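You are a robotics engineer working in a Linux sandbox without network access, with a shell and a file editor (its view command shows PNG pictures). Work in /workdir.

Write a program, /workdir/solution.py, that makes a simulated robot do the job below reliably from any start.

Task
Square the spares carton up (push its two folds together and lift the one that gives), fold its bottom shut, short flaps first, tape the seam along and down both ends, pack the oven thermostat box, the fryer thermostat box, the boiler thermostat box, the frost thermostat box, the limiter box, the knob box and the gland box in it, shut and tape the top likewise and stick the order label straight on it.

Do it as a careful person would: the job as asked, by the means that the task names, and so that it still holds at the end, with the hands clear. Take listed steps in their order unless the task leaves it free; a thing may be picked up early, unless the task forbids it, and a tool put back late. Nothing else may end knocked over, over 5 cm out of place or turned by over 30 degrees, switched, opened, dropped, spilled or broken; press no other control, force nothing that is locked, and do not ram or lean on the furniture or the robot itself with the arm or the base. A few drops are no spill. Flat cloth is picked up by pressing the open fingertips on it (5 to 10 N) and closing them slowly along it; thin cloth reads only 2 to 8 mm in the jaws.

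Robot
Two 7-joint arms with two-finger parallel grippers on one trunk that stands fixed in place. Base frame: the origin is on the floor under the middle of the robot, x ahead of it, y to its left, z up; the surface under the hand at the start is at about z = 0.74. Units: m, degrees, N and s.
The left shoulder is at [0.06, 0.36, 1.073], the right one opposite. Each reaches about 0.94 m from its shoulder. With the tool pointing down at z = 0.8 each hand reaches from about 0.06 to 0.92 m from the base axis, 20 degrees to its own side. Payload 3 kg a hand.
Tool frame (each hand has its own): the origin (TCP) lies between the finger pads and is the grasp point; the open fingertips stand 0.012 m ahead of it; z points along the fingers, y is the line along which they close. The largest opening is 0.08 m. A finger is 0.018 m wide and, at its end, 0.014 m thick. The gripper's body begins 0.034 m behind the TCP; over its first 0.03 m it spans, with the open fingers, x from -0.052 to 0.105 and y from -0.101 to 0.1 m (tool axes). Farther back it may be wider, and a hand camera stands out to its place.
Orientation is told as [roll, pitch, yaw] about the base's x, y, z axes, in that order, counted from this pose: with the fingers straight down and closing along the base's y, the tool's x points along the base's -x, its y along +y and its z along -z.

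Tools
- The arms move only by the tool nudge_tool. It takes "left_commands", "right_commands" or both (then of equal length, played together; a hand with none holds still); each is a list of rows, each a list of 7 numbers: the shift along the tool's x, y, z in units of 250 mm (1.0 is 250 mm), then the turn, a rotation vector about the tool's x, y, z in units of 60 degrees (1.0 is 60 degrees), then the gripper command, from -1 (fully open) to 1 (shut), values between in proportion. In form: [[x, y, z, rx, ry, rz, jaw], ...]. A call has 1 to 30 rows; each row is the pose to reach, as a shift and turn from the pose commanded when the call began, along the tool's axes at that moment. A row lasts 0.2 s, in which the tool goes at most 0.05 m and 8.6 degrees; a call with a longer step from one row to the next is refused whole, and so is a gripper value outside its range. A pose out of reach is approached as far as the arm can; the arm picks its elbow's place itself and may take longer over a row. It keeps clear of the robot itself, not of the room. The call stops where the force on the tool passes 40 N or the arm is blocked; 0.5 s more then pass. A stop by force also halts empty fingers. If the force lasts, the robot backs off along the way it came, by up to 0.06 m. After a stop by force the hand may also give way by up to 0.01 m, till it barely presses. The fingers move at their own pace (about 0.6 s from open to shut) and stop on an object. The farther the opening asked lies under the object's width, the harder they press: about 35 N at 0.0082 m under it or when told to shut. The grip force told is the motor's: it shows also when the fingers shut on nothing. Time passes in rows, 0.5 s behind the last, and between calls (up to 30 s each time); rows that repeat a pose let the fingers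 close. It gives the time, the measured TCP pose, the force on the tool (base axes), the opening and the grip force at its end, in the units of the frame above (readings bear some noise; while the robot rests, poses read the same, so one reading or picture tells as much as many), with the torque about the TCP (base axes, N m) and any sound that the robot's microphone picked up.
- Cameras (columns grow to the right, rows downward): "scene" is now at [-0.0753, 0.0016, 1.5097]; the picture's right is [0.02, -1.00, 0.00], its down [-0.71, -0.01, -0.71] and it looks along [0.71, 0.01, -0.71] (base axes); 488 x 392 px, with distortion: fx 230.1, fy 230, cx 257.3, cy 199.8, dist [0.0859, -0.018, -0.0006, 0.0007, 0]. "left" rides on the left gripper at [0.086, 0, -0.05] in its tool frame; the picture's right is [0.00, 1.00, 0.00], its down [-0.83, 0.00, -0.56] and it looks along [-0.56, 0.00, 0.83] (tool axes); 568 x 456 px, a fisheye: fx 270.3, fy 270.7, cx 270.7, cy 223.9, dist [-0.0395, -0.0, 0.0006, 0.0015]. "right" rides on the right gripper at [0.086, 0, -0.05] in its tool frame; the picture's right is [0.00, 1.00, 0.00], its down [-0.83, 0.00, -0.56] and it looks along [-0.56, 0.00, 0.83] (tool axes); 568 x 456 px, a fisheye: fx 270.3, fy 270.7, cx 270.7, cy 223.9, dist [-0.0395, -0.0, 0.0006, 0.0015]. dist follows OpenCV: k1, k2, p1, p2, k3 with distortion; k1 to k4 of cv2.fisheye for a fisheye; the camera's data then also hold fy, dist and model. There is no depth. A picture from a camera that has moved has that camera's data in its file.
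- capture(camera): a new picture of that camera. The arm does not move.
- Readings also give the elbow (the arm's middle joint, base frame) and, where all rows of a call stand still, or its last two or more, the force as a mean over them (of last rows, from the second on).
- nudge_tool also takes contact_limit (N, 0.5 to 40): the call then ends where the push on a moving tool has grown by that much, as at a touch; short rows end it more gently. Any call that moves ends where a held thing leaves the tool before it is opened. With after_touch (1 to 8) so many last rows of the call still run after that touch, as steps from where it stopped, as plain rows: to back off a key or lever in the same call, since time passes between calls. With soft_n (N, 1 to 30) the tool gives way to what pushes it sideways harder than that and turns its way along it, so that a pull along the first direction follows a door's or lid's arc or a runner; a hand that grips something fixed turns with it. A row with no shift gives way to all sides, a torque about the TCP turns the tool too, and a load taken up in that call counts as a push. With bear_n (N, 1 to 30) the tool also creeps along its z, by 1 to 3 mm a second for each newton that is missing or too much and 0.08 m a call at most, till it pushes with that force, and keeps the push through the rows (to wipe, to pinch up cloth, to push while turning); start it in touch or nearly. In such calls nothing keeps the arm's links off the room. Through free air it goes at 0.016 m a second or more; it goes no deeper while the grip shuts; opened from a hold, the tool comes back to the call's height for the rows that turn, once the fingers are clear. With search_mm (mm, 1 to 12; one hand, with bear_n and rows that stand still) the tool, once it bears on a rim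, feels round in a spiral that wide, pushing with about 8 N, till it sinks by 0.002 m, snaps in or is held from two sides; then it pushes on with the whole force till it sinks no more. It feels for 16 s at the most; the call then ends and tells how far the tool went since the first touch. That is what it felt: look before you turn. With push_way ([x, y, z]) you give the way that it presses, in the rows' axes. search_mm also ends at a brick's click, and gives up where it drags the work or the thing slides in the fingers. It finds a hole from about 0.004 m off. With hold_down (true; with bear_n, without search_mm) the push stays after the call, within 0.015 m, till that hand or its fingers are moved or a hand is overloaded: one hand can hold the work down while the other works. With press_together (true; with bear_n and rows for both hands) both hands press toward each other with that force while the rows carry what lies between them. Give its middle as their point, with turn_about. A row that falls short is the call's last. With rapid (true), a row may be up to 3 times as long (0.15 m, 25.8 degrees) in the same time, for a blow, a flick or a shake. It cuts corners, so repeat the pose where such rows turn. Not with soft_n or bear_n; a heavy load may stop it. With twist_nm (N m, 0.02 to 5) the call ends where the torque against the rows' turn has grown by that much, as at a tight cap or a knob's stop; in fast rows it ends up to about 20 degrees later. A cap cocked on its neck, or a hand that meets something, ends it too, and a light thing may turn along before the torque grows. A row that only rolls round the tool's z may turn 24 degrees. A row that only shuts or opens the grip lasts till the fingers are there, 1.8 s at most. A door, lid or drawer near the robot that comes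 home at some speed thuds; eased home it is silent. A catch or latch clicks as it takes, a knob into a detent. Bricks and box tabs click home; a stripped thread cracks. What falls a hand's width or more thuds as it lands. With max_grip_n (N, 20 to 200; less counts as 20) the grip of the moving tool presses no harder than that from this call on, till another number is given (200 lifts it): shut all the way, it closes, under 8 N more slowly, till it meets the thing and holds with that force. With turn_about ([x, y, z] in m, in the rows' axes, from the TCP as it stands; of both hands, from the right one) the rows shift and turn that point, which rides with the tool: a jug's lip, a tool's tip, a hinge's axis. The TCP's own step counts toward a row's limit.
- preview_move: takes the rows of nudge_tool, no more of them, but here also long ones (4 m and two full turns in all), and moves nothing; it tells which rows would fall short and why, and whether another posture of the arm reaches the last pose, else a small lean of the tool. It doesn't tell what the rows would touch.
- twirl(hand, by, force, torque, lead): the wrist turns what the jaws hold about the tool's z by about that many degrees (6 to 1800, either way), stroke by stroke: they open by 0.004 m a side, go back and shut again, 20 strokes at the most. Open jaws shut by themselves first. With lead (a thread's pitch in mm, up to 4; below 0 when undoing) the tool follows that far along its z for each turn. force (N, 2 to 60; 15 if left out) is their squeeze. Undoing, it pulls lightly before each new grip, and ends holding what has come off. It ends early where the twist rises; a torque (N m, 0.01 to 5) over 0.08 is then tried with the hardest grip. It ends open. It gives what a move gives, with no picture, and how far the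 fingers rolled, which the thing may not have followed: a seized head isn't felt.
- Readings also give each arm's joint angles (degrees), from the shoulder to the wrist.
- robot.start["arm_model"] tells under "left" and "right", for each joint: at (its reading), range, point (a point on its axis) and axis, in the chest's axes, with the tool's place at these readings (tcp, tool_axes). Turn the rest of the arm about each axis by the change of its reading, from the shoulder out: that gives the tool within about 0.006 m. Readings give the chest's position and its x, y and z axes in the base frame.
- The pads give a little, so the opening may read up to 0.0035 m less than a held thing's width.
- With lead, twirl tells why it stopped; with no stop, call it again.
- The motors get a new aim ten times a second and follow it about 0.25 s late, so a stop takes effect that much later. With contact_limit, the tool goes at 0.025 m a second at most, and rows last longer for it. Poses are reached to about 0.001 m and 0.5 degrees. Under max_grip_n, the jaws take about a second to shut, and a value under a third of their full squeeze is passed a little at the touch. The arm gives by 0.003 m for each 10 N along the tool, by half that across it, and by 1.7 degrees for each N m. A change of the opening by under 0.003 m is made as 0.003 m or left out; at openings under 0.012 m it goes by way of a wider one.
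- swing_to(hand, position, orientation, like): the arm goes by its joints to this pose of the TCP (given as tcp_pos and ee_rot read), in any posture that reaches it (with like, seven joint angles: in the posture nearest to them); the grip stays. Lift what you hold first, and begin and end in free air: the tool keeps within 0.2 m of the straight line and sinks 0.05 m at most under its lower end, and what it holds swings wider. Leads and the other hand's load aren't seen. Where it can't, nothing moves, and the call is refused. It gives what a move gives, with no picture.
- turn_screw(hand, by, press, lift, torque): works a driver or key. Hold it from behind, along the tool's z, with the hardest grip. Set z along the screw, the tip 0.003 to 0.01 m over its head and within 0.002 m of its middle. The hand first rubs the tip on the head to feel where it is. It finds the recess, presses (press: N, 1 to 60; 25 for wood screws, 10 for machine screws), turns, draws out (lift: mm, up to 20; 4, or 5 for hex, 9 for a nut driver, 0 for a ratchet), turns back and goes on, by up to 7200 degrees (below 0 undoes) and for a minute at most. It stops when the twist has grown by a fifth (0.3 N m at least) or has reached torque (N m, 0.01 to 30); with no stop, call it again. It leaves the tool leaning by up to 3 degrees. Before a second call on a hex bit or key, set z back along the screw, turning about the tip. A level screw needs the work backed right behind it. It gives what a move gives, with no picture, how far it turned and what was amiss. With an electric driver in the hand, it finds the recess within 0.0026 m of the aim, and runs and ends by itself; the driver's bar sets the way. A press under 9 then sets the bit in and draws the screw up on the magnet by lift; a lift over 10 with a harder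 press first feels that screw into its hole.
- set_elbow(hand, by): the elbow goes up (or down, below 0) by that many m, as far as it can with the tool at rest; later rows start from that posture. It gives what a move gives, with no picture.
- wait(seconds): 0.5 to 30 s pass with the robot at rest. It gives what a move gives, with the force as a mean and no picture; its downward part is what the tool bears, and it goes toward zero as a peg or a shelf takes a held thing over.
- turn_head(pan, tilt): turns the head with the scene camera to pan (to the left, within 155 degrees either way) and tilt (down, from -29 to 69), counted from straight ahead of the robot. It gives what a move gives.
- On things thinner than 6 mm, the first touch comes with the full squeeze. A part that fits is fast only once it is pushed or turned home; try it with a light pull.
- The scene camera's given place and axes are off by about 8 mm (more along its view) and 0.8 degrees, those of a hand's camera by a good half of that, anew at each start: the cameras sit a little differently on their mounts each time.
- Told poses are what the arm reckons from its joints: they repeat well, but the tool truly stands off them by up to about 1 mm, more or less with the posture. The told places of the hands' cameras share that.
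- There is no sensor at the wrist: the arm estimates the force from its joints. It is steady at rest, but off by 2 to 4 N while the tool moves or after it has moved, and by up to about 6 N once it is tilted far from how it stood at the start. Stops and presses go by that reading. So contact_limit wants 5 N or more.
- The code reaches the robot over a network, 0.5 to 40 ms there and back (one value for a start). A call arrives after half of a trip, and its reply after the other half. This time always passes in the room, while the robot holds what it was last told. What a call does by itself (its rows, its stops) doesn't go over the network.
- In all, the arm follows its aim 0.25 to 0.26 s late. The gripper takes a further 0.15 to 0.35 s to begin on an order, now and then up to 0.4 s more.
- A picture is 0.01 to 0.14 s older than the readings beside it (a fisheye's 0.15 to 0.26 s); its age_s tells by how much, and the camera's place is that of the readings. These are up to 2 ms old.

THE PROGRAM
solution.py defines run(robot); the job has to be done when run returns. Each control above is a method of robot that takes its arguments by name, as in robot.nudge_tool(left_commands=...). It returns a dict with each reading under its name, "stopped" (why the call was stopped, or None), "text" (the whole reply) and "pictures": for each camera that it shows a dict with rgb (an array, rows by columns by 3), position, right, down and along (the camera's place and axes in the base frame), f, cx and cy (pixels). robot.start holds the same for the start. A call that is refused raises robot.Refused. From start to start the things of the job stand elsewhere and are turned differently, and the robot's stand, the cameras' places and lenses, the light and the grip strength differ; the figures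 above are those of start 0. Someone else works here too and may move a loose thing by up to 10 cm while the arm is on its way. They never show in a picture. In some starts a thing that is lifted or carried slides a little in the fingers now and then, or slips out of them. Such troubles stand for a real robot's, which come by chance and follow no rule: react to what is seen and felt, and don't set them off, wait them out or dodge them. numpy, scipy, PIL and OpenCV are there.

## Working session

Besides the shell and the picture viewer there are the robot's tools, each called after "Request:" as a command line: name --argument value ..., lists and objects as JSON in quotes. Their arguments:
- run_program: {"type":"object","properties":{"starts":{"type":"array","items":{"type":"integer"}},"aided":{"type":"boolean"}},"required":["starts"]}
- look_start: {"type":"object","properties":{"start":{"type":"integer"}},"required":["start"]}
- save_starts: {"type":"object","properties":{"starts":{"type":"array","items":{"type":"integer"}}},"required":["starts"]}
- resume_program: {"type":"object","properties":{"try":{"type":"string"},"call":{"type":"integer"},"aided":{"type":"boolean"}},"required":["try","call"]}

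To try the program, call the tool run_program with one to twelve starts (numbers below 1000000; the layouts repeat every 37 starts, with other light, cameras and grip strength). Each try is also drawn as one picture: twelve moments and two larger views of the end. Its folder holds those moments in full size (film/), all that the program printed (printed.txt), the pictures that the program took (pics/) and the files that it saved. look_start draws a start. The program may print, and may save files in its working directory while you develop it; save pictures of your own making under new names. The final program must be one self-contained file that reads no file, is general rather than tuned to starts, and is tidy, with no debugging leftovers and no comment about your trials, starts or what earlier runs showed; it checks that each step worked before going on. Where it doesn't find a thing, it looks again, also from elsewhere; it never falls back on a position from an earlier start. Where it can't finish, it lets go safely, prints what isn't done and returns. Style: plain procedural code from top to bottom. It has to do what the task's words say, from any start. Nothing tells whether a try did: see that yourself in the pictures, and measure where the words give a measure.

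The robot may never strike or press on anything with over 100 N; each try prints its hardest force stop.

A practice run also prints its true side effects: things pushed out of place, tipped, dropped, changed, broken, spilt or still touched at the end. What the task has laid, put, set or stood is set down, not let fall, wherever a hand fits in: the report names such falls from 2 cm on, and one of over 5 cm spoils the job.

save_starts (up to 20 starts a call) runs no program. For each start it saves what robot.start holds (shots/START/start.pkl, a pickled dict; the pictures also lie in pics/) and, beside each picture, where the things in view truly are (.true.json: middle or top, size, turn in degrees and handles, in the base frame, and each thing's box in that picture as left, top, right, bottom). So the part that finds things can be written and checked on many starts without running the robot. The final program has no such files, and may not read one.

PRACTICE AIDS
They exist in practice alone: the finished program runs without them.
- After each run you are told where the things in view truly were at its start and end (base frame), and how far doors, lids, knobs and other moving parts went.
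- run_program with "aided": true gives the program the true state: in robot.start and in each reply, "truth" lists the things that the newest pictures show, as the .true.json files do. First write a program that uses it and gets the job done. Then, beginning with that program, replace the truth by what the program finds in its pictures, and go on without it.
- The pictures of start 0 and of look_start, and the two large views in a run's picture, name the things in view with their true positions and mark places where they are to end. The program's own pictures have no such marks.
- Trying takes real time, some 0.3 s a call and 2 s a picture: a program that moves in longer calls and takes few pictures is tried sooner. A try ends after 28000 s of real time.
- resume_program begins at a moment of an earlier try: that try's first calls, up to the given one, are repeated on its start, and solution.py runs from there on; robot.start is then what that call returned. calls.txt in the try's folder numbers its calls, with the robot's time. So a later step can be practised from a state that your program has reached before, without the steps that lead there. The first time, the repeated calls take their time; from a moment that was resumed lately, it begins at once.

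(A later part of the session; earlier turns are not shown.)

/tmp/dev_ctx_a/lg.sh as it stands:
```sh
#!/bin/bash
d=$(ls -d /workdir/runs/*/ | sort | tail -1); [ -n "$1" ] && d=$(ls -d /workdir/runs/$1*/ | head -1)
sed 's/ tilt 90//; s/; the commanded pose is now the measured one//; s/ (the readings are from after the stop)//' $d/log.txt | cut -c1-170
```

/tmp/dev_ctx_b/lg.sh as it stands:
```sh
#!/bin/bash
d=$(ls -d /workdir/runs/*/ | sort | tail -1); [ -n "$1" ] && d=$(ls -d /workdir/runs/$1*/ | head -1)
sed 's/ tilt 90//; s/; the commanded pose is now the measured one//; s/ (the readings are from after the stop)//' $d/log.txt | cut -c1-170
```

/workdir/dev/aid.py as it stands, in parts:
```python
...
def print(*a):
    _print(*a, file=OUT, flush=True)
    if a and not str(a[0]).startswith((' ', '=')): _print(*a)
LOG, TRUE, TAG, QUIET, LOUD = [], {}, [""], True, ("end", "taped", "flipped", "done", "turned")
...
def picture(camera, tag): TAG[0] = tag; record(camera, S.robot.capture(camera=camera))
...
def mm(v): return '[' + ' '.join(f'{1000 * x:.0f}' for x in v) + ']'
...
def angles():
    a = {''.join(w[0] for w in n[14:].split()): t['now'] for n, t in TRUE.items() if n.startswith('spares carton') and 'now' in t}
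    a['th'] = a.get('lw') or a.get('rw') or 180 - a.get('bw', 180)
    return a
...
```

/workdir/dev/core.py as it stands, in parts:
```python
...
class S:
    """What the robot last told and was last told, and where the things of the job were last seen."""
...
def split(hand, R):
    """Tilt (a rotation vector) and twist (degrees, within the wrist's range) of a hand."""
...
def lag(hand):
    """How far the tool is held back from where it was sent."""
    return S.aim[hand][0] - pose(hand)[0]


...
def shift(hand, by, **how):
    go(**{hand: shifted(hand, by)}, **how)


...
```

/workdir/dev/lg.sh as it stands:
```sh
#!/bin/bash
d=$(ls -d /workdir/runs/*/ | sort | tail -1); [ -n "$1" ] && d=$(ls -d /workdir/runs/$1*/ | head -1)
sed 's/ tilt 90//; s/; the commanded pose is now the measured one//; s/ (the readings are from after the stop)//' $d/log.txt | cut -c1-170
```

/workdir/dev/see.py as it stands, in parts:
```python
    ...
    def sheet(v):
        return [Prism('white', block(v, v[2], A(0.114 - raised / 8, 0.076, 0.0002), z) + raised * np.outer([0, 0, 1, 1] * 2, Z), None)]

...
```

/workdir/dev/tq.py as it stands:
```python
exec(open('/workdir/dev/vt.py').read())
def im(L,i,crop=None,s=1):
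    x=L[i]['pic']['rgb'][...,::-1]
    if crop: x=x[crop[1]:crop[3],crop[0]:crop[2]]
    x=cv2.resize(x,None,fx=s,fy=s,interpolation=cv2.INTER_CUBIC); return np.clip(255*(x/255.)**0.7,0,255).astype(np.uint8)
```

View /workdir/view/a.png

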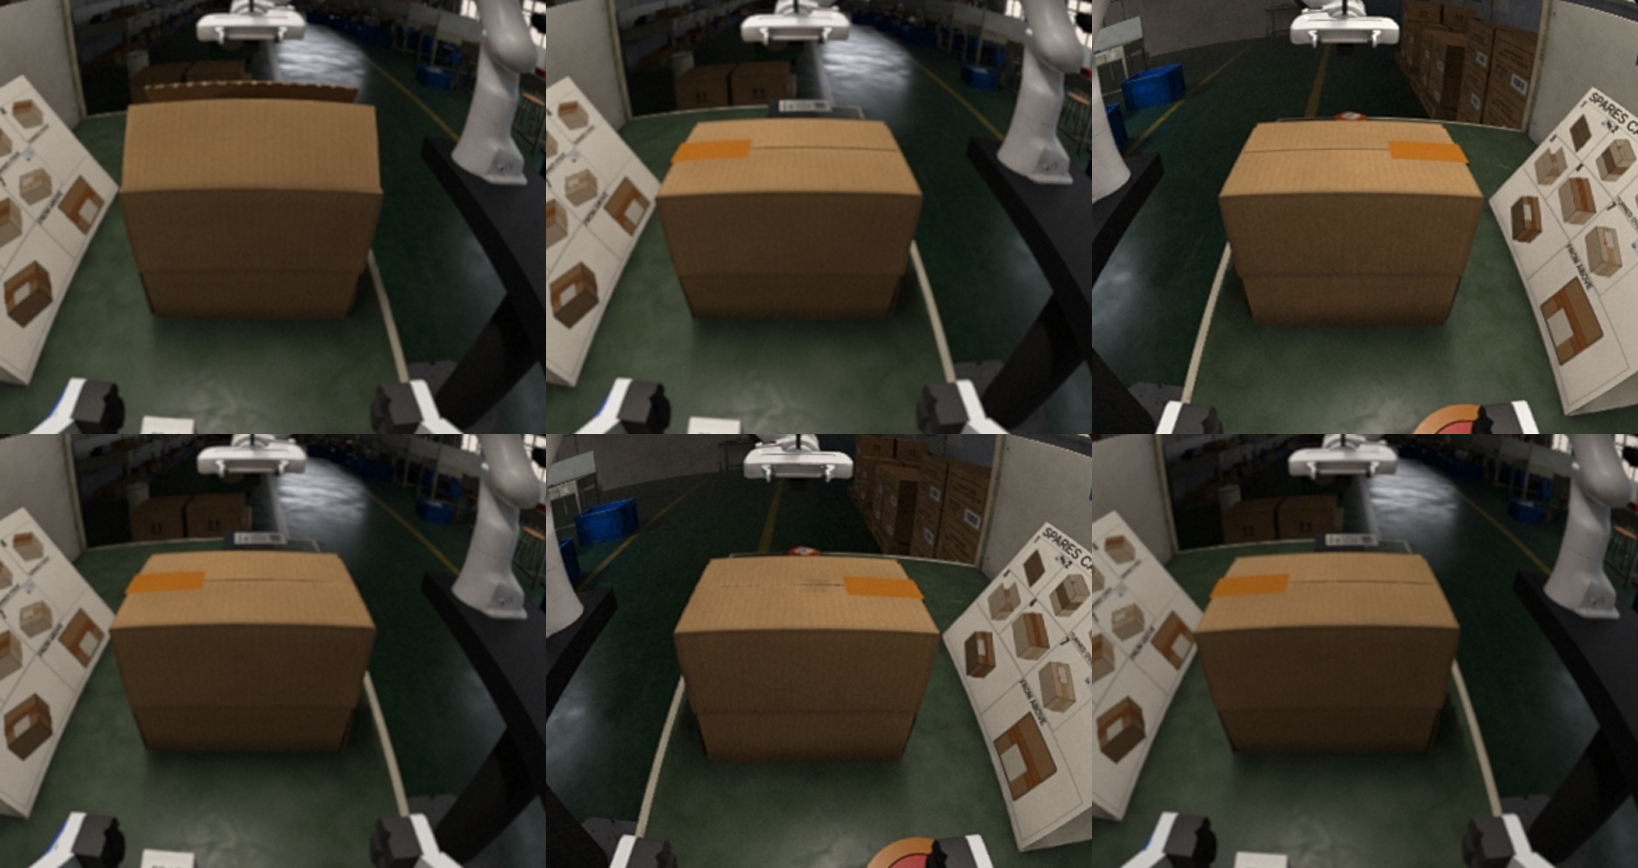

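```bash
cd /workdir/dev; cat m.py | head -40; ./m.py - 0 4 1
```

```text
#!/usr/bin/env python3
# m.py [RUN FROM [UNTIL [PATIENCE]]] : dev build, resuming at a stage of an earlier run ('-' = from the start)
import sys, pickle, glob
a = sys.argv[1:] + [None] * 4; FROM, UNTIL, PAT = int(a[1] or 0), int(a[2] or 9), int(a[3] or 4); CALL, STATE = 0, None
if a[0] and a[0] != '-':
    CALL, STATE = pickle.load(open(sorted(glob.glob(f'/workdir/runs/{a[0]}*/stages.pkl'), key=len)[0], 'rb'))[FROM]; print('call', CALL)
src = ''.join(open('/workdir/dev/' + f + '.py').read() for f in 'core aid vision see job pack gun label steps main'.split())
open('/workdir/solution.py', 'w').write(src + f'FROM, UNTIL, PATIENCE, CALL, STATE = {FROM}, {UNTIL}, {PAT}, {CALL}, {STATE!r}\n')
compile(src, 'solution', 'exec')
```

Request:
run_program --starts '[403]' --aided true

```text
start 403: the program ran to its end; ended at 407 s after 212 calls; force stops 0; side effects: none; picture: runs/126_start403/film.png
truly, at the start (base frame, m): oven thermostat box middle [0.521, 0.363, 0.76], turned -75.0 degrees; spares carton inside top [0.524, 0.087, 0.828], turned -89.0 degrees; fryer thermostat box middle [0.882, 0.452, 0.76], turned 143.0 degrees; boiler thermostat box middle [0.811, 0.293, 0.76], turned 160.0 degrees; frost thermostat box middle [0.699, 0.479, 0.76], turned 98.0 degrees; limiter box middle [0.649, 0.561, 0.758], turned 55.0 degrees; knob box middle [0.709, 0.3, 0.761], turned -1.0 degrees; gland box middle [0.784, 0.107, 0.755], turned -94.0 degrees; order label middle [0.615, -0.428, 0.815], turned -88.0 degrees; spares carton back bottom flap middle [0.477, -0.084, 0.752], turned to 0.0 degrees (shut 90.0, open 0.0); spares carton left bottom flap middle [0.478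, 0.122, 0.749], turned to 0.0 degrees (shut 90.0, open 0.0); spares carton back wall middle [0.571, -0.082, 0.752], turned to 178.0 degrees (shut 90.0, open 0.0); spares carton front bottom flap middle [0.475, 0.086, 0.742], turned to 0.0 degrees (shut 90.0, open 0.0); spares carton left wall middle [0.568, 0.123, 0.749], turned to 2.0 degrees (shut 90.0, open 0.0); spares carton back top flap middle [0.665, -0.081, 0.752], turned to 0.0 degrees (shut 90.0, open 0.0); spares carton left top flap middle [0.658, 0.124, 0.749], turned to 0.0 degrees (shut 90.0, open 0.0)
truly, at the end (base frame, m): spares carton middle [0.633, -0.045, 0.876], turned 0.0 degrees; oven thermostat box middle [0.521, 0.363, 0.76], turned -75.0 degrees; spares carton inside top [0.633, 0.042, 0.921], turned 0.0 degrees; fryer thermostat box middle [0.815, 0.416, 0.76], turned 0.0 degrees; boiler thermostat box middle [0.811, 0.293, 0.76], turned 160.0 degrees; frost thermostat box middle [0.699, 0.479, 0.76], turned 98.0 degrees; limiter box middle [0.649, 0.561, 0.758], turned 55.0 degrees; knob box middle [0.709, 0.3, 0.761], turned -1.0 degrees; gland box middle [0.555, 0.479, 0.755], turned -180.0 degrees; order label middle [0.615, -0.428, 0.815], turned -88.0 degrees; spares carton left bottom flap middle [0.555, 0.042, 0.923], turned to 90.0 degrees (shut 90.0, open 0.0); spares carton left wall middle [0.511, 0.043, 0.876], turned to 89.9 degrees (shut 90.0, open 0.0); spares carton back bottom flap middle [0.634, 0.086, 0.927], turned to 90.3 degrees (shut 90.0, open 0.0); spares carton back wall middle [0.634, 0.129, 0.876], turned to 90.1 degrees (shut 90.0, open 0.0); spares carton front bottom flap middle [0.633, -0.002, 0.927], turned to 90.2 degrees (shut 90.0, open 0.0);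 spares carton left top flap middle [0.511, 0.043, 0.787], turned to 0.0 degrees (shut 90.0, open 0.0)
truly, parts that move: spares carton back bottom flap turns from 90 (shut) to 0 (open) degrees: 0 at the start, 0 to 90.3 on the way, 90.3 at the end; spares carton left bottom flap turns from 90 (shut) to 0 (open) degrees: 0 at the start, 0 to 99.6 on the way, 90 at the end; spares carton back wall turns from 90 (shut) to 0 (open) degrees: 178 at the start, 45 to 178 on the way, 90.1 at the end; spares carton front bottom flap turns from 90 (shut) to 0 (open) degrees: 0 at the start, 0 to 90.3 on the way, 90.2 at the end; spares carton left wall turns from 90 (shut) to 0 (open) degrees: 2 at the start, 2 to 135 on the way, 89.9 at the end; spares carton back top flap turns from 90 (shut) to 0 (open) degrees: 0 at the start, 0 to 0.7 on the way, 0.7 at the end; spares carton left top flap turns from 90 (shut) to 0 (open) degrees: 0 at the start, 0 to 0 on the way, 0 at the end; spares carton front top flap turns from 90 (shut) to 0 (open) degrees: 0 at the start, 0 to 0.9 on the way, 0.9 at the end
The carton is packed, taped and labelled.
```

```bash
cd /workdir/dev; ./lg.sh 126_start403 | sed -n '/== 3/,$p'; cat x.py; cat main.py; grep -n "def st\b" -A16 aid.py
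```

```text
== 3 tape the bottom call 124 t 246
   carton [4 -0] 87.7 sk-0 1.00 err [1 -1] -0.3
   turned F [1 -2 -0] [1 2 -0] lag [0 -0 0] [0 0 0] th=90 lbf=87 rbf=87 fbf=42 bbf=42 [634 41 921] 0.0
   carton [-1 -0] -0.2 sk0 1.00 err [-0 -0] -0.2
   gun [664 -269] 0.2 1.00 err [1 1] 0.2
   aside 0.01
   gun gripped [-40 17 0] 0.0 0 0.022
   force 36.0
   settle right (array([12., 52., 12., 49., 64., 66., 84.]), array([19., 53., -4., 47., 76., 70., 83.])) [0 -0 -0]
   [154. -52.] [3. 0.] 0.022 [ 0.2  0.3 -0. ]  | 18 55 0 54 77 66 74
   slide [1 -0] 0.85
   gun start [-41 18 -0] -12.0 89 0.022
   settle left (array([ -1.,   7.,  36., 114.,  -5.,  60.,  37.]), array([ 34.,   6.,  -0., 114.,  -0.,  60.,  34.])) [-1 -0 -0]
   [154. -52.] [3. 0.] 0.022 [ 0.  -0.  -0.1]  | 18 55 0 54 76 67 74
   [119. -52.] [3. 0.] 0.0224 [-2.2  1.  -0.5] rip | 18 45 2 70 79 63 66
   [115.  -8.] [3. 0.] 0.0228 [-2.3  1.5 -0.6] rip | 18 42 2 69 77 64 70
   [112.   7.] [10.  0.] 0.022 [ 0.8 -0.3 -5.1] rip | 18 34 3 79 79 61 63
   [54.  7.] [10.  0.] 0.022 [ 0.3  0.1 -5.1] rip, rip | 19 24 5 94 82 58 58
   [-116.    7.] [10.  0.] 0.022 [ 0.7  0.7 -4.8] rip, rip, rip | 21 -1 10 127 94 51 48
   [-150.    1.] [96.  0.] 0.022 [ 0.   0.3 -0. ]  | 24 4 26 164 159 80 -92
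   [-150.   -6.] [96.  0.] 0.022 [0.4 0.6 0.1]  | 24 6 26 164 158 81 -94
   [-145.   -6.] [96.  0.] 0.022 [ 0.2 -0.1  0.7]  | 24 6 26 163 158 81 -94
   [-144.   -6.] [96.  0.] 0.022 [0.6 0.1 0.2]  | 23 6 26 163 157 81 -94
   [-142.   -6.] [96.  0.] 0.022 [0.4 0.2 0.1]  | 23 6 25 163 157 81 -94
   [-140.   -6.] [96.  0.] 0.022 [0.4 0.2 0.7]  | 23 7 25 163 157 81 -94
   [-139.   -6.] [96.  0.] 0.022 [0.3 0.8 0.5]  | 23 7 25 163 157 81 -94
   [-138.   -6.] [96.  0.] 0.022 [ 0.4 -0.3 -0. ]  | 23 7 25 162 156 80 -94
   [-136.   -6.] [96.  0.] 0.022 [ 0.4 -0.   0.5]  | 23 7 25 162 156 80 -94
   [-134.   -6.] [96.  0.] 0.022 [ 1.9 -0.1  0.9] rip | 23 7 25 162 156 80 -94
   [-134.  -35.] [96.  0.] 0.022 [1.9 0.2 0.8] rip | 23 14 23 160 154 84 -98
   [-134.  -49.] [96.  0.] 0.022 [1.8 0.5 0.8] rip | 22 18 22 160 152 86 -100
   [-136.  -51.] [62.  0.] 0.022 [ 1.   0.3 -0.4]  | 22 -8 25 157 148 56 -44
   [-136.  -52.] [48.  0.] 0.022 [ 1.   0.2 -0.3]  | 21 -10 22 151 136 49 -20
   [-136.  -52.] [44.  0.] 0.022 [0.7 0.2 0.2]  | 21 -9 22 149 132 48 -14
   [-136.  -53.] [40.  0.] 0.022 [ 0.9 -0.3  0.1] snap | 21 -9 21 147 128 47 -7
   [-184.  -53.] [40.  0.] 0.022 [ 0.7 -0.1 -0.1]  | 24 -15 23 153 134 46 -8
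   [-169.   30.] [8. 0.] 0.022 [0.6 0.5 0.1]  | 20 -9 14 133 95 51 52
   taped F [0 -0 -2] [0 3 -4] lag [0 -0 0] [0 -0 1] th=90 lbf=90 fbf=90 bbf=90 [633 -45 876] 0.0
   whole True
   gun back [-40 17 0] 0.0 1 0.022
   gun [664 -257] 0.4 1.00 None
   carton [-2 -0] -0.6 sk1 1.00 err [0 -1] -0.6
   seam (-0.11, 0) 1.0 0.75/0.51 0.81/0.51
   seam (0.124, -0.012) 1.0 0.79/0.60
   seam (-0.124, -0.012) 1.0 0.86/0.53
== 4 turn the carton over call 212 t 407
The carton is packed, taped and labelled.
#!/usr/bin/env python3
# x.py RUN LOGINDEX|stage:N CALL testfile : dev build that runs test() from a call, with the state of a log entry
import sys, pickle, glob
run, idx, call, tf = sys.argv[1:5]; d = sorted(glob.glob(f'/workdir/runs/{run}*/'), key=len)[0]
st = pickle.load(open(d + 'stages.pkl', 'rb'))[int(idx[6:])][1] if idx.startswith('stage') else pickle.dumps(pickle.load(open(d + 'log.pkl', 'rb'))[int(idx)]['state'])
src = ''.join(open('/workdir/dev/' + f + '.py').read() for f in 'core aid vision see job pack gun label steps'.split()) + open(tf).read()
src += f'''
FROM, UNTIL, PATIENCE = 0, 9, 4
def run(robot):
    begin(Count(robot, {call}))
    for k, v in pickle.loads({st!r}).items(): setattr(S, k, v)
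    S.boxes = {{k: Block(*b) for k, b in S.boxes.items()}}
    try: test()
    except SystemExit: pass
    except Trouble as e: print('TROUBLE', e, [f'{{f.name}}:{{f.lineno}}' for f in traceback.extract_tb(e.__traceback__)][1:]); picture('scene', 'trouble')
    finally: dump()
'''
open('/workdir/solution.py', 'w').write(src); compile(src, 'solution', 'exec')


_run = run
def run(robot):
    try: _run(Count(robot, CALL))
    except SystemExit: pass
    finally: dump()
27:def st(tag, which=''):
28-    if QUIET and tag not in LOUD: return
29-    TRUE.clear(); picture('scene', tag)
30-    g = lambda v: '[' + ' '.join(f'{x:.0f}' for x in v) + ']'
31-    a = angles(); c = TRUE.get('spares carton inside', {}); f = TRUE.get('spares carton', {})
32-    print('  ', tag, 'F', g(S.reply['left_ft_force']), g(S.reply['right_ft_force']), 'lag', mm(lag('left')), mm(lag('right')), f"th={a['th']:.0f}",
33-          ' '.join(f'{k}={a[k]:.0f}' for k in ([n + which + 'f' for n in 'lrfb'] if which else []) if k in a), mm(c.get('top', f.get('centre', []))), c.get('yaw', f.get('yaw')))
34-def true_carton():
35-    th = angles()['th'] or 90
36-    if 'spares carton inside' in TRUE:
37-        c = TRUE['spares carton inside']; up = 1 if c['top'][2] > 0.85 else -1; u = way(c['yaw']); n = up * np.cross(Z, u)
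38-        return at(A(*c['top']) - 0.085 * n + 0.085 * (cos(th) * u + sin(th) * n), 0), c['yaw'], th
39-    c = TRUE['spares carton']; up = 1 if c['centre'][2] > 0.84 else -1; u = way(c['yaw']); n = up * np.cross(Z, u)
40-    return at(A(*c['centre']) + 0.002 * n + 0.085 * (cos(th) * u + sin(th) * n), 0), c['yaw'], th
41-def chk_carton(f):
42-    out = f'   carton {mm(S.centre[:2] - S.spot[:2])} {near(S.yaw, 45, 180):.1f} sk{f.values[3]:.0f} {f.share:.2f}'
43-    if 'spares carton inside' in TRUE or 'spares carton' in TRUE:
```

```bash
cd /workdir/dev; grep -l "whole False" /workdir/runs/*/log.txt | tr '\n' ' '; echo; grep -c "whole True" /workdir/runs/1[0-2]*/log.txt | awk -F: '{s+=$2} END {print s}'
```

```text
/workdir/runs/107_start24/log.txt /workdir/runs/107_start27/log.txt /workdir/runs/107_start9/log.txt /workdir/runs/109_start40/log.txt /workdir/runs/109_start45/log.txt /workdir/runs/109_start59/log.txt /workdir/runs/112_start97/log.txt 
145
```

```bash
cd /workdir/dev; for r in 109_start45 109_start59 112_start97; do echo "#### $r"; ./lg.sh $r | grep -B38 -m1 "whole False" | grep -v "96\.  0\|settle" | cut -c1-110 | sed -n '1,22p' ; done; cat > /workdir/solution.py <<'E'
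def run(robot):
    print(robot.start['text'][-900:])
    for cam in ('scene', 'left', 'right'):
        robot.capture(camera=cam)
E
```

```text
#### 109_start45
== 3 tape the bottom call 108 t 208
   carton [-4 7] 87.1 sk-0 1.00 err [0 -0] 0.1
   turned F [4 1 -2] [-1 -1 1] lag [0 1 -0] [0 1 -0] th=90 lbf=86 rbf=86 fbf=41 bbf=41 [634 39 921] 0.0
   carton [-1 -0] -0.2 sk0 0.98 err [-0 1] -0.2
   gun [611 -270] -11.3 1.00 err [1 -0] 0.7
   label [691 -455] -15.6 1.00 err [-2 2] -0.6
   aside 0.0
   gun gripped [-43 17 -0] -12.0 0 0.022
   force 38.9
take_gun: stopped in row 8 (right hand): the held thing left the tool
   TROUBLE call 129 t 242 ['take_gun:1294', 'go:162'] qL[-19 28 -2 107 67 97 42] qR[ 25 13 -16 137 -14 13 34]
   gun [637 -331] 2.0 0.97 err [1 2] 0.0
   label [691 -455] -15.7 1.00 err [-2 2] -0.7
   aside 0.04
   gun gripped [-42 17 -0] 2.0 0 0.022
   force 39.0
   [154. -52.] [3. 0.] 0.022 [ 0.  -0.3 -0.4]  | 22 55 -8 54 83 69 74
   slide [2 -0] 0.78
   gun start [-41 18 -0] -10.0 89 0.022
   [154. -52.] [3. 0.] 0.022 [ 0.3 -0.2 -0.6]  | 22 55 -8 54 83 69 74
   [119. -52.] [3. 0.] 0.0223 [-1.8  0.6 -1.3] rip | 23 45 -6 70 84 66 65
   [116.  -8.] [3. 0.] 0.0226 [-1.5  1.1 -1. ] rip | 23 42 -7 69 82 67 69
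#### 109_start59
   carton [7 0] 85.3 sk0 0.99 err [-0 -3] 0.3
   shorts [2.13 2.35]
   flaps [42.  1.] {'lbf': 86, 'rbf': 87}
   carton [-3 1] 85.3 sk-0 1.00 err [-0 -2] -0.7
   shorts [2.33 2.33]
   flaps [41. 44.] {'lbf': 87, 'rbf': 87}
== 3 tape the bottom call 134 t 249
   carton [-3 1] 85.3 sk-0 0.99 err [-0 -2] -0.7
   turned F [-3 -1 -2] [-1 -1 -1] lag [0 0 -0] [0 -0 -0] th=90 lbf=87 rbf=87 fbf=41 bbf=43 [632 29 921] 0.0
   carton [-3 -2] -0.5 sk-1 0.97 err [-0 -2] -0.5
   gun [682 -281] 21.7 1.00 err [1 0] -0.3
   label [705 -469] 9.6 1.00 err [-1 -0] -0.4
   aside 0.0
   gun gripped [-42 18 1] 22.0 0 0.0221
   force 30.0
   [154. -52.] [3. 0.] 0.0221 [-0.1 -0.2  0.1]  | 16 52 1 57 76 67 73
   slide [4 1] 0.75
   gun start [-40 18 2] -5.0 90 0.0221
   [154. -52.] [3. 0.] 0.0221 [-0.2  0.3 -0.1]  | 16 53 1 57 76 67 73
   [119. -52.] [3. 0.] 0.0224 [-1.5  0.8 -1.4]  | 16 44 2 72 79 63 65
   [112.  -8.] [3. 0.] 0.0231 [-1.5  1.1 -0.2] rip, rip | 17 40 2 73 78 64 68
   [112.   7.] [10.  0.] 0.0224 [-1.5  1.4 -2.9] rip | 19 33 0 81 81 61 60
#### 112_start97
   turned F [5 -3 2] [-2 -2 -2] lag [0 -0 1] [1 0 2] th=90 ltf=87 rtf=87 ftf=43 btf=35 [635 77 792] 0.0
   carton [-1 0] -0.3 sk-0 0.99 err [-1 0] -0.3
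   gun [610 -370] 0.0 0.99 err [1 1] 0.0
   label [680 -528] -37.4 1.00 err [-3 2] -0.4
   aside 0.0
   gun gripped [-43 18 -0] 0.0 0 0.0219
   force 27.9
   [154. -52.] [3. 0.] 0.0219 [-0.4 -0.  -0.2]  | 14 57 0 60 79 68 65
   slide [-2 1] 0.77
   gun start [-43 18 -1] -18.0 89 0.0219
   [154. -52.] [3. 0.] 0.0219 [-0.5 -0.4  0.2]  | 14 57 0 60 79 68 65
   [119. -52.] [3. 0.] 0.0224 [-1.9 -0.4 -1.2] rip | 14 48 2 74 81 66 57
   [111.  -8.] [3. 0.] 0.0231 [-1.9  0.2 -0. ] snap, rip, rip | 14 43 2 77 80 66 59
   [112.   7.] [10.  0.] 0.0223 [-1.6  0.1 -2.6] rip | 16 36 0 86 84 63 50
   [110.   7.] [10.  0.] 0.0223 [-1.6  0.7 -4.9]  | 16 36 0 86 84 63 50
   [54.  7.] [10.  0.] 0.027 [-0.6 -0.1 -6.8]  | 16 27 2 100 87 61 45
   [-116.    7.] [10.  0.] 0.027 [-0.1 -0.3 -6.4] rip, rip, rip | 18 3 7 133 98 56 34
   [-134.  -51.] [62. 14.] 0.0248 [-0.6 -0.2 -0.5]  | 23 6 14 160 142 69 -69
   [-134.  -52.] [48. 14.] 0.0257 [-1.1  0.3 -2.5] rip | 22 1 13 156 134 61 -48
   [-134.  -52.] [44. 14.] 0.0264 [-0.4 -0.3 -2.7]  | 21 1 13 154 131 59 -42
   [-134.  -53.] [40. 14.] 0.027 [-0.5 -0.5 -3. ] rip | 21 1 13 152 128 58 -35
   [-134.  -53.] [37. 14.] 0.0274 [-0.5 -0.7 -3.9]  | 20 1 12 151 126 57 -31
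```

Request:
resume_program --try "125_start403" --call 170

```text
start 403: the program ran to its end; ended at 343 s after 3 calls; force stops 0; side effects: sp carton back bottom is still touched; sp gun is still touched; picture: runs/127_start403/film.png
truly, at the start (base frame, m): oven thermostat box middle [0.521, 0.363, 0.76], turned -75.0 degrees; spares carton inside top [0.524, 0.087, 0.828], turned -89.0 degrees; fryer thermostat box middle [0.882, 0.452, 0.76], turned 143.0 degrees; boiler thermostat box middle [0.811, 0.293, 0.76], turned 160.0 degrees; frost thermostat box middle [0.699, 0.479, 0.76], turned 98.0 degrees; limiter box middle [0.649, 0.561, 0.758], turned 55.0 degrees; knob box middle [0.709, 0.3, 0.761], turned -1.0 degrees; gland box middle [0.784, 0.107, 0.755], turned -94.0 degrees; order label middle [0.615, -0.428, 0.815], turned -88.0 degrees; spares carton back bottom flap middle [0.477, -0.084, 0.752], turned to 0.0 degrees (shut 90.0, open 0.0); spares carton left bottom flap middle [0.478, 0.122, 0.749], turned to 0.0 degrees (shut 90.0, open 0.0); spares carton back wall middle [0.571, -0.082, 0.752], turned to 178.0 degrees (shut 90.0, open 0.0); spares carton front bottom flap middle [0.475, 0.086, 0.742], turned to 0.0 degrees (shut 90.0, open 0.0); spares carton left wall middle [0.568, 0.123, 0.749], turned to 2.0 degrees (shut 90.0, open 0.0); spares carton back top flap middle [0.665, -0.081, 0.752], turned to 0.0 degrees (shut 90.0, open 0.0); spares carton left top flap middle [0.658, 0.124, 0.749], turned to 0.0 degrees (shut 90.0, open 0.0)
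truly, at the end (base frame, m): spares carton middle [0.632, -0.024, 0.875], turned 0.0 degrees; oven thermostat box middle [0.521, 0.363, 0.76], turned -75.0 degrees; spares carton inside top [0.633, 0.063, 0.918], turned 0.0 degrees; fryer thermostat box middle [0.815, 0.411, 0.76], turned 0.0 degrees; frost thermostat box middle [0.699, 0.479, 0.76], turned 98.0 degrees; limiter box middle [0.649, 0.561, 0.758], turned 55.0 degrees; knob box middle [0.709, 0.3, 0.761], turned -1.0 degrees; gland box middle [0.555, 0.478, 0.755], turned -180.0 degrees; order label middle [0.615, -0.428, 0.815], turned -88.0 degrees; spares carton back bottom flap middle [0.633, 0.107, 0.923], turned to 90.3 degrees (shut 90.0, open 0.0); spares carton left bottom flap middle [0.554, 0.064, 0.92], turned to 90.0 degrees (shut 90.0, open 0.0); red tape gun middle [0.544, 0.04, 1.086], turned -5.0 degrees; spares carton front bottom flap middle [0.633, 0.02, 0.924], turned to 90.3 degrees (shut 90.0, open 0.0); spares carton left wall middle [0.511, 0.064, 0.874], turned to 89.9 degrees (shut 90.0, open 0.0); spares carton right bottom flap middle [0.712, 0.063, 0.92], turned to 90.0 degrees (shut 90.0, open 0.0); spares carton right wall middle [0.755, 0.062, 0.874], turned to 89.9 degrees (shut 90.0, open 0.0)
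truly, parts that move: spares carton back bottom flap turns from 90 (shut) to 0 (open) degrees: 0 at the start, 0 to 90.3 on the way, 90.3 at the end; spares carton left bottom flap turns from 90 (shut) to 0 (open) degrees: 0 at the start, 0 to 99.5 on the way, 90 at the end; spares carton back wall turns from 90 (shut) to 0 (open) degrees: 178 at the start, 45 to 178 on the way, 90.1 at the end; spares carton front bottom flap turns from 90 (shut) to 0 (open) degrees: 0 at the start, 0 to 90.3 on the way, 90.3 at the end; spares carton left wall turns from 90 (shut) to 0 (open) degrees: 2 at the start, 2 to 135 on the way, 89.9 at the end; spares carton back top flap turns from 90 (shut) to 0 (open) degrees: 0 at the start, -0.2 to 17.9 on the way, 17.9 at the end; spares carton left top flap turns from 90 (shut) to 0 (open) degrees: 0 at the start, 0 to 0 on the way, 0 at the end; spares carton front top flap turns from 90 (shut) to 0 (open) degrees: 0 at the start, -10.5 to 0.9 on the way, 0.9 at the end
clock: 342.9
left_tcp_pos: [0.6012, 0.1017, 0.9395]
left_ee_rot: [-0.1, 58.3, 89.2]
left_ft_force: [0.1, 0.5, 24.0]
left_ft_torque: [0.13, 0.14, -0.08]
left_opening: 0.0802
left_finger_force: 0.0
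left_joint angles: [-9.4, 21.3, 24.5, 121.3, 70.7, 51.7, 48.7]
left_elbow: [0.248, 0.3559, 1.3401]
right_tcp_pos: [0.5189, 0.0407, 1.1239]
right_ee_rot: [29.3, 68.3, -63.1]
right_ft_force: [2.2, 2.3, 4.8]
right_ft_torque: [0.14, 0.09, 0.08]
right_opening: 0.022
right_finger_force: 36.4
right_joint angles: [23.3, -1.4, 7.9, 127.2, 94.5, 50.8, 47.8]
right_elbow: [0.123, -0.32, 1.3911]
right joints allow a turn about the tool's z of: [70.0, -250.0]
chest position: [-0.0004, -0.0, 1.0731]
chest axes: [[1.0, 0.0, 0.0005], [0.0, 1.0, 0.0001], [-0.0005, -0.0001, 1.0]]
head pan, tilt: [0.6, 45.6]
heard: snap
```

```bash
cd /workdir/dev; ls /workdir/runs/127_start403/pics | grep png; cat > /tmp/q.py <<'E'
exec(open('/workdir/dev/tq.py').read())
P=sorted(glob.glob('/workdir/runs/127_start403/pics/*.png'))[-3:]
ims=[cv2.imread(n) for n in P]
ims=[cv2.resize(i[120:280,170:370],None,fx=2.8,fy=2.8,interpolation=cv2.INTER_CUBIC) if 'scene' in n else i for i,n in zip(ims,P)]
sheet(ims,3)
E
python3 /tmp/q.py
```

```text
206_scene.png
207_left.png
208_right.png
```

View /workdir/view/a.png

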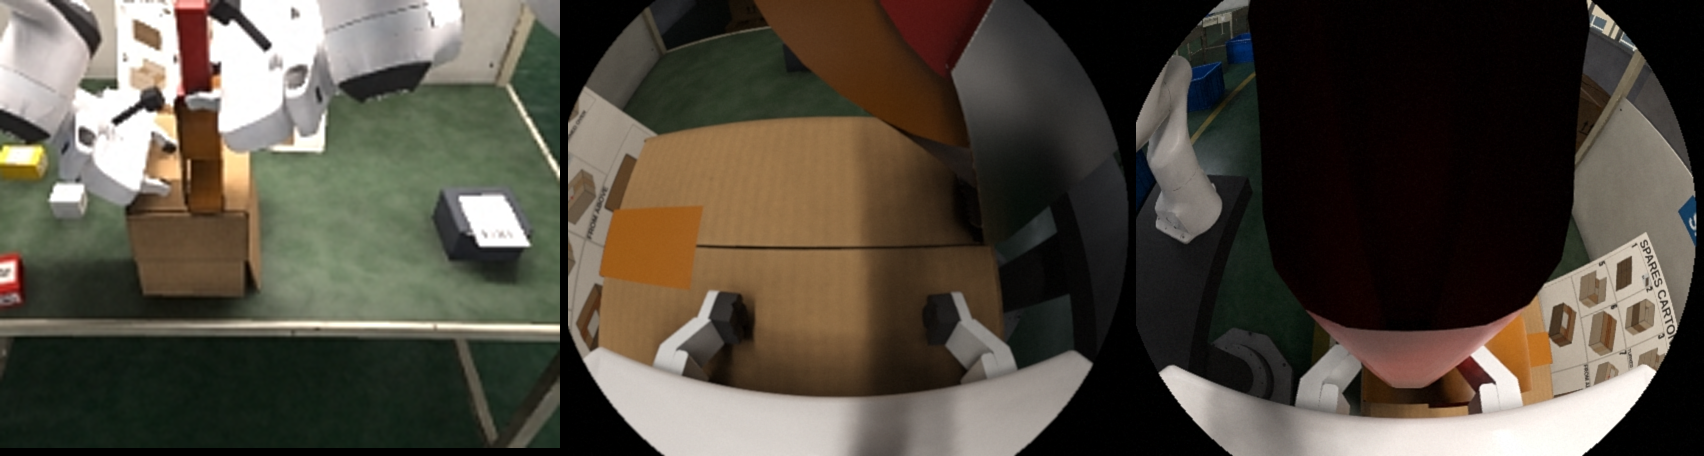

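```bash
cat > /workdir/solution.py <<'E'
def run(robot):
    s = robot.start
    print({k: s[k] for k in s if k.endswith(('tcp_pos', 'ft_force'))}, [l for l in s['text'].split('\n') if l.startswith('heard')])
E
```

```text
(no output)
```

Request:
resume_program --try "125_start403" --call 166

```text
start 403: the program ran to its end; ended at 330 s after 0 calls; force stops 0; side effects: sp carton back bottom is still touched; sp carton front bottom is still touched; sp gun is still touched; picture: runs/128_start403/film.png
truly, at the start (base frame, m): oven thermostat box middle [0.521, 0.363, 0.76], turned -75.0 degrees; spares carton inside top [0.524, 0.087, 0.828], turned -89.0 degrees; fryer thermostat box middle [0.882, 0.452, 0.76], turned 143.0 degrees; boiler thermostat box middle [0.811, 0.293, 0.76], turned 160.0 degrees; frost thermostat box middle [0.699, 0.479, 0.76], turned 98.0 degrees; limiter box middle [0.649, 0.561, 0.758], turned 55.0 degrees; knob box middle [0.709, 0.3, 0.761], turned -1.0 degrees; gland box middle [0.784, 0.107, 0.755], turned -94.0 degrees; order label middle [0.615, -0.428, 0.815], turned -88.0 degrees; spares carton back bottom flap middle [0.477, -0.084, 0.752], turned to 0.0 degrees (shut 90.0, open 0.0); spares carton left bottom flap middle [0.478, 0.122, 0.749], turned to 0.0 degrees (shut 90.0, open 0.0); spares carton back wall middle [0.571, -0.082, 0.752], turned to 178.0 degrees (shut 90.0, open 0.0); spares carton front bottom flap middle [0.475, 0.086, 0.742], turned to 0.0 degrees (shut 90.0, open 0.0); spares carton left wall middle [0.568, 0.123, 0.749], turned to 2.0 degrees (shut 90.0, open 0.0); spares carton back top flap middle [0.665, -0.081, 0.752], turned to 0.0 degrees (shut 90.0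, open 0.0); spares carton left top flap middle [0.658, 0.124, 0.749], turned to 0.0 degrees (shut 90.0, open 0.0)
truly, at the end (base frame, m): oven thermostat box middle [0.521, 0.363, 0.76], turned -75.0 degrees; spares carton inside top [0.633, 0.041, 0.921], turned 0.0 degrees; fryer thermostat box middle [0.815, 0.411, 0.76], turned 0.0 degrees; boiler thermostat box middle [0.811, 0.293, 0.76], turned 160.0 degrees; frost thermostat box middle [0.699, 0.479, 0.76], turned 98.0 degrees; limiter box middle [0.649, 0.561, 0.758], turned 55.0 degrees; knob box middle [0.709, 0.3, 0.761], turned -1.0 degrees; gland box middle [0.555, 0.478, 0.755], turned -180.0 degrees; order label middle [0.615, -0.428, 0.815], turned -88.0 degrees; spares carton left bottom flap middle [0.554, 0.042, 0.923], turned to 90.0 degrees (shut 90.0, open 0.0); red tape gun middle [0.714, 0.039, 1.089], turned -4.0 degrees; spares carton left wall middle [0.511, 0.042, 0.876], turned to 89.9 degrees (shut 90.0, open 0.0); spares carton front bottom flap middle [0.632, -0.002, 0.927], turned to 90.3 degrees (shut 90.0, open 0.0); spares carton back bottom flap middle [0.633, 0.085, 0.927], turned to 90.3 degrees (shut 90.0, open 0.0); spares carton back wall middle [0.633, 0.128, 0.876], turned to 90.1 degrees (shut 90.0, open 0.0); spares carton left top flap middle [0.511, 0.042, 0.786], turned to 0.0 degrees (shut 90.0, open 0.0)
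truly, parts that move: spares carton back bottom flap turns from 90 (shut) to 0 (open) degrees: 0 at the start, 0 to 90.3 on the way, 90.3 at the end; spares carton left bottom flap turns from 90 (shut) to 0 (open) degrees: 0 at the start, 0 to 99.5 on the way, 90 at the end; spares carton back wall turns from 90 (shut) to 0 (open) degrees: 178 at the start, 45 to 178 on the way, 90.1 at the end; spares carton front bottom flap turns from 90 (shut) to 0 (open) degrees: 0 at the start, 0 to 90.3 on the way, 90.3 at the end; spares carton left wall turns from 90 (shut) to 0 (open) degrees: 2 at the start, 2 to 135 on the way, 89.9 at the end; spares carton back top flap turns from 90 (shut) to 0 (open) degrees: 0 at the start, -0.2 to 5.6 on the way, 4 at the end; spares carton left top flap turns from 90 (shut) to 0 (open) degrees: 0 at the start, 0 to 0 on the way, 0 at the end; spares carton front top flap turns from 90 (shut) to 0 (open) degrees: 0 at the start, -10.5 to 0.9 on the way, 0.9 at the end
{'left_tcp_pos': [0.5393, 0.0401, 0.941], 'left_ft_force': [-0.8, 0.6, 13.3], 'right_tcp_pos': [0.6892, 0.0392, 1.1265], 'right_ft_force': [2.3, 2.5, 5.5]} ['heard: rip, rip']
```

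Request:
resume_program --try "125_start403" --call 168

```text
start 403: the program ran to its end; ended at 337 s after 0 calls; force stops 0; side effects: sp gun is still touched; picture: runs/129_start403/film.png
truly, at the start (base frame, m): oven thermostat box middle [0.521, 0.363, 0.76], turned -75.0 degrees; spares carton inside top [0.524, 0.087, 0.828], turned -89.0 degrees; fryer thermostat box middle [0.882, 0.452, 0.76], turned 143.0 degrees; boiler thermostat box middle [0.811, 0.293, 0.76], turned 160.0 degrees; frost thermostat box middle [0.699, 0.479, 0.76], turned 98.0 degrees; limiter box middle [0.649, 0.561, 0.758], turned 55.0 degrees; knob box middle [0.709, 0.3, 0.761], turned -1.0 degrees; gland box middle [0.784, 0.107, 0.755], turned -94.0 degrees; order label middle [0.615, -0.428, 0.815], turned -88.0 degrees; spares carton back bottom flap middle [0.477, -0.084, 0.752], turned to 0.0 degrees (shut 90.0, open 0.0); spares carton left bottom flap middle [0.478, 0.122, 0.749], turned to 0.0 degrees (shut 90.0, open 0.0); spares carton back wall middle [0.571, -0.082, 0.752], turned to 178.0 degrees (shut 90.0, open 0.0); spares carton front bottom flap middle [0.475, 0.086, 0.742], turned to 0.0 degrees (shut 90.0, open 0.0); spares carton left wall middle [0.568, 0.123, 0.749], turned to 2.0 degrees (shut 90.0, open 0.0); spares carton back top flap middle [0.665, -0.081, 0.752], turned to 0.0 degrees (shut 90.0, open 0.0); spares carton left top flap middle [0.658, 0.124, 0.749], turned to 0.0 degrees (shut 90.0, open 0.0)
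truly, at the end (base frame, m): spares carton middle [0.632, -0.045, 0.876], turned 0.0 degrees; oven thermostat box middle [0.521, 0.363, 0.76], turned -75.0 degrees; spares carton inside top [0.633, 0.042, 0.921], turned 0.0 degrees; fryer thermostat box middle [0.815, 0.411, 0.76], turned 0.0 degrees; boiler thermostat box middle [0.811, 0.293, 0.76], turned 160.0 degrees; frost thermostat box middle [0.699, 0.479, 0.76], turned 98.0 degrees; limiter box middle [0.649, 0.561, 0.758], turned 55.0 degrees; knob box middle [0.709, 0.3, 0.761], turned -1.0 degrees; gland box middle [0.555, 0.478, 0.755], turned -180.0 degrees; order label middle [0.615, -0.428, 0.815], turned -88.0 degrees; red tape gun middle [0.714, 0.039, 1.089], turned -3.0 degrees; spares carton back bottom flap middle [0.633, 0.085, 0.927], turned to 90.3 degrees (shut 90.0, open 0.0); spares carton left bottom flap middle [0.554, 0.042, 0.923], turned to 90.0 degrees (shut 90.0, open 0.0); spares carton back wall middle [0.634, 0.129, 0.876], turned to 90.1 degrees (shut 90.0, open 0.0); spares carton front bottom flap middle [0.632, -0.002, 0.927], turned to 90.3 degrees (shut 90.0, open 0.0); spares carton right bottom flap middle [0.711, 0.041, 0.923], turned to 90.0 degrees (shut 90.0, open 0.0)
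truly, parts that move: spares carton back bottom flap turns from 90 (shut) to 0 (open) degrees: 0 at the start, 0 to 90.3 on the way, 90.3 at the end; spares carton left bottom flap turns from 90 (shut) to 0 (open) degrees: 0 at the start, 0 to 90 on the way, 90 at the end; spares carton back wall turns from 90 (shut) to 0 (open) degrees: 178 at the start, 90.1 to 178 on the way, 90.1 at the end; spares carton front bottom flap turns from 90 (shut) to 0 (open) degrees: 0 at the start, 0 to 90.3 on the way, 90.3 at the end; spares carton left wall turns from 90 (shut) to 0 (open) degrees: 2 at the start, 2 to 89.9 on the way, 89.9 at the end; spares carton back top flap turns from 90 (shut) to 0 (open) degrees: 0 at the start, 0 to 0 on the way, 0 at the end; spares carton left top flap turns from 90 (shut) to 0 (open) degrees: 0 at the start, 0 to 0 on the way, 0 at the end; spares carton right bottom flap turns from 90 (shut) to 0 (open) degrees: 90 at the start, 90 to 90 on the way, 90 at the end
{'left_tcp_pos': [0.5995, 0.1011, 0.9932], 'left_ft_force': [0.5, 0.1, -1.9], 'right_tcp_pos': [0.6892, 0.0393, 1.1265], 'right_ft_force': [0.9, 2.2, 5.5]} []
```

```bash
cd /workdir/dev; cat > t2.py <<'E'
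def show(tag):
    TRUE.clear(); picture('scene', tag); a = angles(); c = TRUE.get('spares carton inside', {})
    print(tag, 'F', np.round(S.reply['left_ft_force']), np.round(S.reply['right_ft_force']), mm(lag('left')), mm(c.get('top', [])), {k: round(v) for k, v in a.items() if k.endswith('tf')}, S.heard); S.heard = ''
def test():
    S.jaw['right'] = 0
    p, R = S.aim['right']; S.aim['right'] = p - 0.005 * Z, R
    shift('left', -0.046 * Z, step=0.008, hold=1); show('near')
    for k in range(9):
        shift('left', -0.002 * Z, step=0.008, hold=1); show(f'press {2 * k - 2}')
E
./x.py 126_start403 stage:3 168 t2.py; grep -n "def angles" -A12 aid.py
```

```text
23:def angles():
24-    a = {''.join(w[0] for w in n[14:].split()): t['now'] for n, t in TRUE.items() if n.startswith('spares carton') and 'now' in t}
25-    a['th'] = a.get('lw') or a.get('rw') or 180 - a.get('bw', 180)
26-    return a
27-def st(tag, which=''):
28-    if QUIET and tag not in LOUD: return
29-    TRUE.clear(); picture('scene', tag)
30-    g = lambda v: '[' + ' '.join(f'{x:.0f}' for x in v) + ']'
31-    a = angles(); c = TRUE.get('spares carton inside', {}); f = TRUE.get('spares carton', {})
32-    print('  ', tag, 'F', g(S.reply['left_ft_force']), g(S.reply['right_ft_force']), 'lag', mm(lag('left')), mm(lag('right')), f"th={a['th']:.0f}",
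33-          ' '.join(f'{k}={a[k]:.0f}' for k in ([n + which + 'f' for n in 'lrfb'] if which else []) if k in a), mm(c.get('top', f.get('centre', []))), c.get('yaw', f.get('yaw')))
34-def true_carton():
35-    th = angles()['th'] or 90
```

Request:
resume_program --try "125_start403" --call 168 --aided true

```text
start 403: the program ran to its end; ended at 348 s after 20 calls; force stops 0; side effects: sp carton back bottom is still touched; sp gun is still touched; picture: runs/130_start403/film.png
truly, at the start (base frame, m): oven thermostat box middle [0.521, 0.363, 0.76], turned -75.0 degrees; spares carton inside top [0.524, 0.087, 0.828], turned -89.0 degrees; fryer thermostat box middle [0.882, 0.452, 0.76], turned 143.0 degrees; boiler thermostat box middle [0.811, 0.293, 0.76], turned 160.0 degrees; frost thermostat box middle [0.699, 0.479, 0.76], turned 98.0 degrees; limiter box middle [0.649, 0.561, 0.758], turned 55.0 degrees; knob box middle [0.709, 0.3, 0.761], turned -1.0 degrees; gland box middle [0.784, 0.107, 0.755], turned -94.0 degrees; order label middle [0.615, -0.428, 0.815], turned -88.0 degrees; spares carton back bottom flap middle [0.477, -0.084, 0.752], turned to 0.0 degrees (shut 90.0, open 0.0); spares carton left bottom flap middle [0.478, 0.122, 0.749], turned to 0.0 degrees (shut 90.0, open 0.0); spares carton back wall middle [0.571, -0.082, 0.752], turned to 178.0 degrees (shut 90.0, open 0.0); spares carton front bottom flap middle [0.475, 0.086, 0.742], turned to 0.0 degrees (shut 90.0, open 0.0); spares carton left wall middle [0.568, 0.123, 0.749], turned to 2.0 degrees (shut 90.0, open 0.0); spares carton back top flap middle [0.665, -0.081, 0.752], turned to 0.0 degrees (shut 90.0, open 0.0); spares carton left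 top flap middle [0.658, 0.124, 0.749], turned to 0.0 degrees (shut 90.0, open 0.0)
truly, at the end (base frame, m): spares carton middle [0.632, -0.044, 0.876], turned 0.0 degrees; oven thermostat box middle [0.521, 0.363, 0.76], turned -75.0 degrees; spares carton inside top [0.633, 0.043, 0.921], turned 0.0 degrees; fryer thermostat box middle [0.815, 0.411, 0.76], turned 0.0 degrees; boiler thermostat box middle [0.811, 0.293, 0.76], turned 160.0 degrees; frost thermostat box middle [0.699, 0.479, 0.76], turned 98.0 degrees; limiter box middle [0.649, 0.561, 0.758], turned 55.0 degrees; knob box middle [0.709, 0.3, 0.761], turned -1.0 degrees; gland box middle [0.555, 0.478, 0.755], turned -180.0 degrees; order label middle [0.615, -0.428, 0.815], turned -88.0 degrees; spares carton back bottom flap middle [0.633, 0.087, 0.927], turned to 90.3 degrees (shut 90.0, open 0.0); red tape gun middle [0.712, 0.04, 1.089], turned -2.0 degrees; spares carton left bottom flap middle [0.554, 0.044, 0.923], turned to 90.0 degrees (shut 90.0, open 0.0); spares carton back wall middle [0.633, 0.13, 0.876], turned to 90.1 degrees (shut 90.0, open 0.0); spares carton front bottom flap middle [0.632, 0.0, 0.927], turned to 90.2 degrees (shut 90.0, open 0.0); spares carton left wall middle [0.511, 0.044, 0.876], turned to 89.9 degrees (shut 90.0, open 0.0)
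truly, parts that move: spares carton back bottom flap turns from 90 (shut) to 0 (open) degrees: 0 at the start, 0 to 90.3 on the way, 90.3 at the end; spares carton left bottom flap turns from 90 (shut) to 0 (open) degrees: 0 at the start, 0 to 90 on the way, 90 at the end; spares carton back wall turns from 90 (shut) to 0 (open) degrees: 178 at the start, 90.1 to 178 on the way, 90.1 at the end; spares carton front bottom flap turns from 90 (shut) to 0 (open) degrees: 0 at the start, 0 to 90.3 on the way, 90.2 at the end; spares carton left wall turns from 90 (shut) to 0 (open) degrees: 2 at the start, 2 to 89.9 on the way, 89.9 at the end; spares carton back top flap turns from 90 (shut) to 0 (open) degrees: 0 at the start, 0 to 0 on the way, 0 at the end; spares carton left top flap turns from 90 (shut) to 0 (open) degrees: 0 at the start, 0 to 0 on the way, 0 at the end; spares carton right bottom flap turns from 90 (shut) to 0 (open) degrees: 90 at the start, 90 to 90 on the way, 90 at the end
near F [2. 0. 0.] [1. 2. 5.] [0 -1 0] [633 42 921] {} 
press -2 F [-1.  1.  0.] [1. 2. 5.] [1 -1 0] [633 42 921] {} 
press 0 F [-0.  2.  1.] [1. 2. 5.] [1 -1 -0] [633 42 921] {} 
press 2 F [-0.  2.  5.] [1. 2. 5.] [1 -1 -2] [633 42 921] {} 
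press 4 F [0. 1. 9.] [1. 2. 5.] [-0 -1 -4] [633 42 921] {} 
press 6 F [ 0.  1. 14.] [1. 2. 4.] [-0 -1 -6] [633 42 921] {} 
press 8 F [ 1. -0. 18.] [1. 3. 4.] [-1 -1 -8] [633 42 921] {} 
press 10 F [ 1. -1. 23.] [1. 3. 4.] [-1 -1 -10] [633 42 921] {} 
press 12 F [ 1. -0. 28.] [1. 3. 4.] [-1 -1 -12] [633 43 921] {} 
press 14 F [ 2.  0. 33.] [1. 3. 4.] [-2 -0 -13] [633 43 921] {}
```

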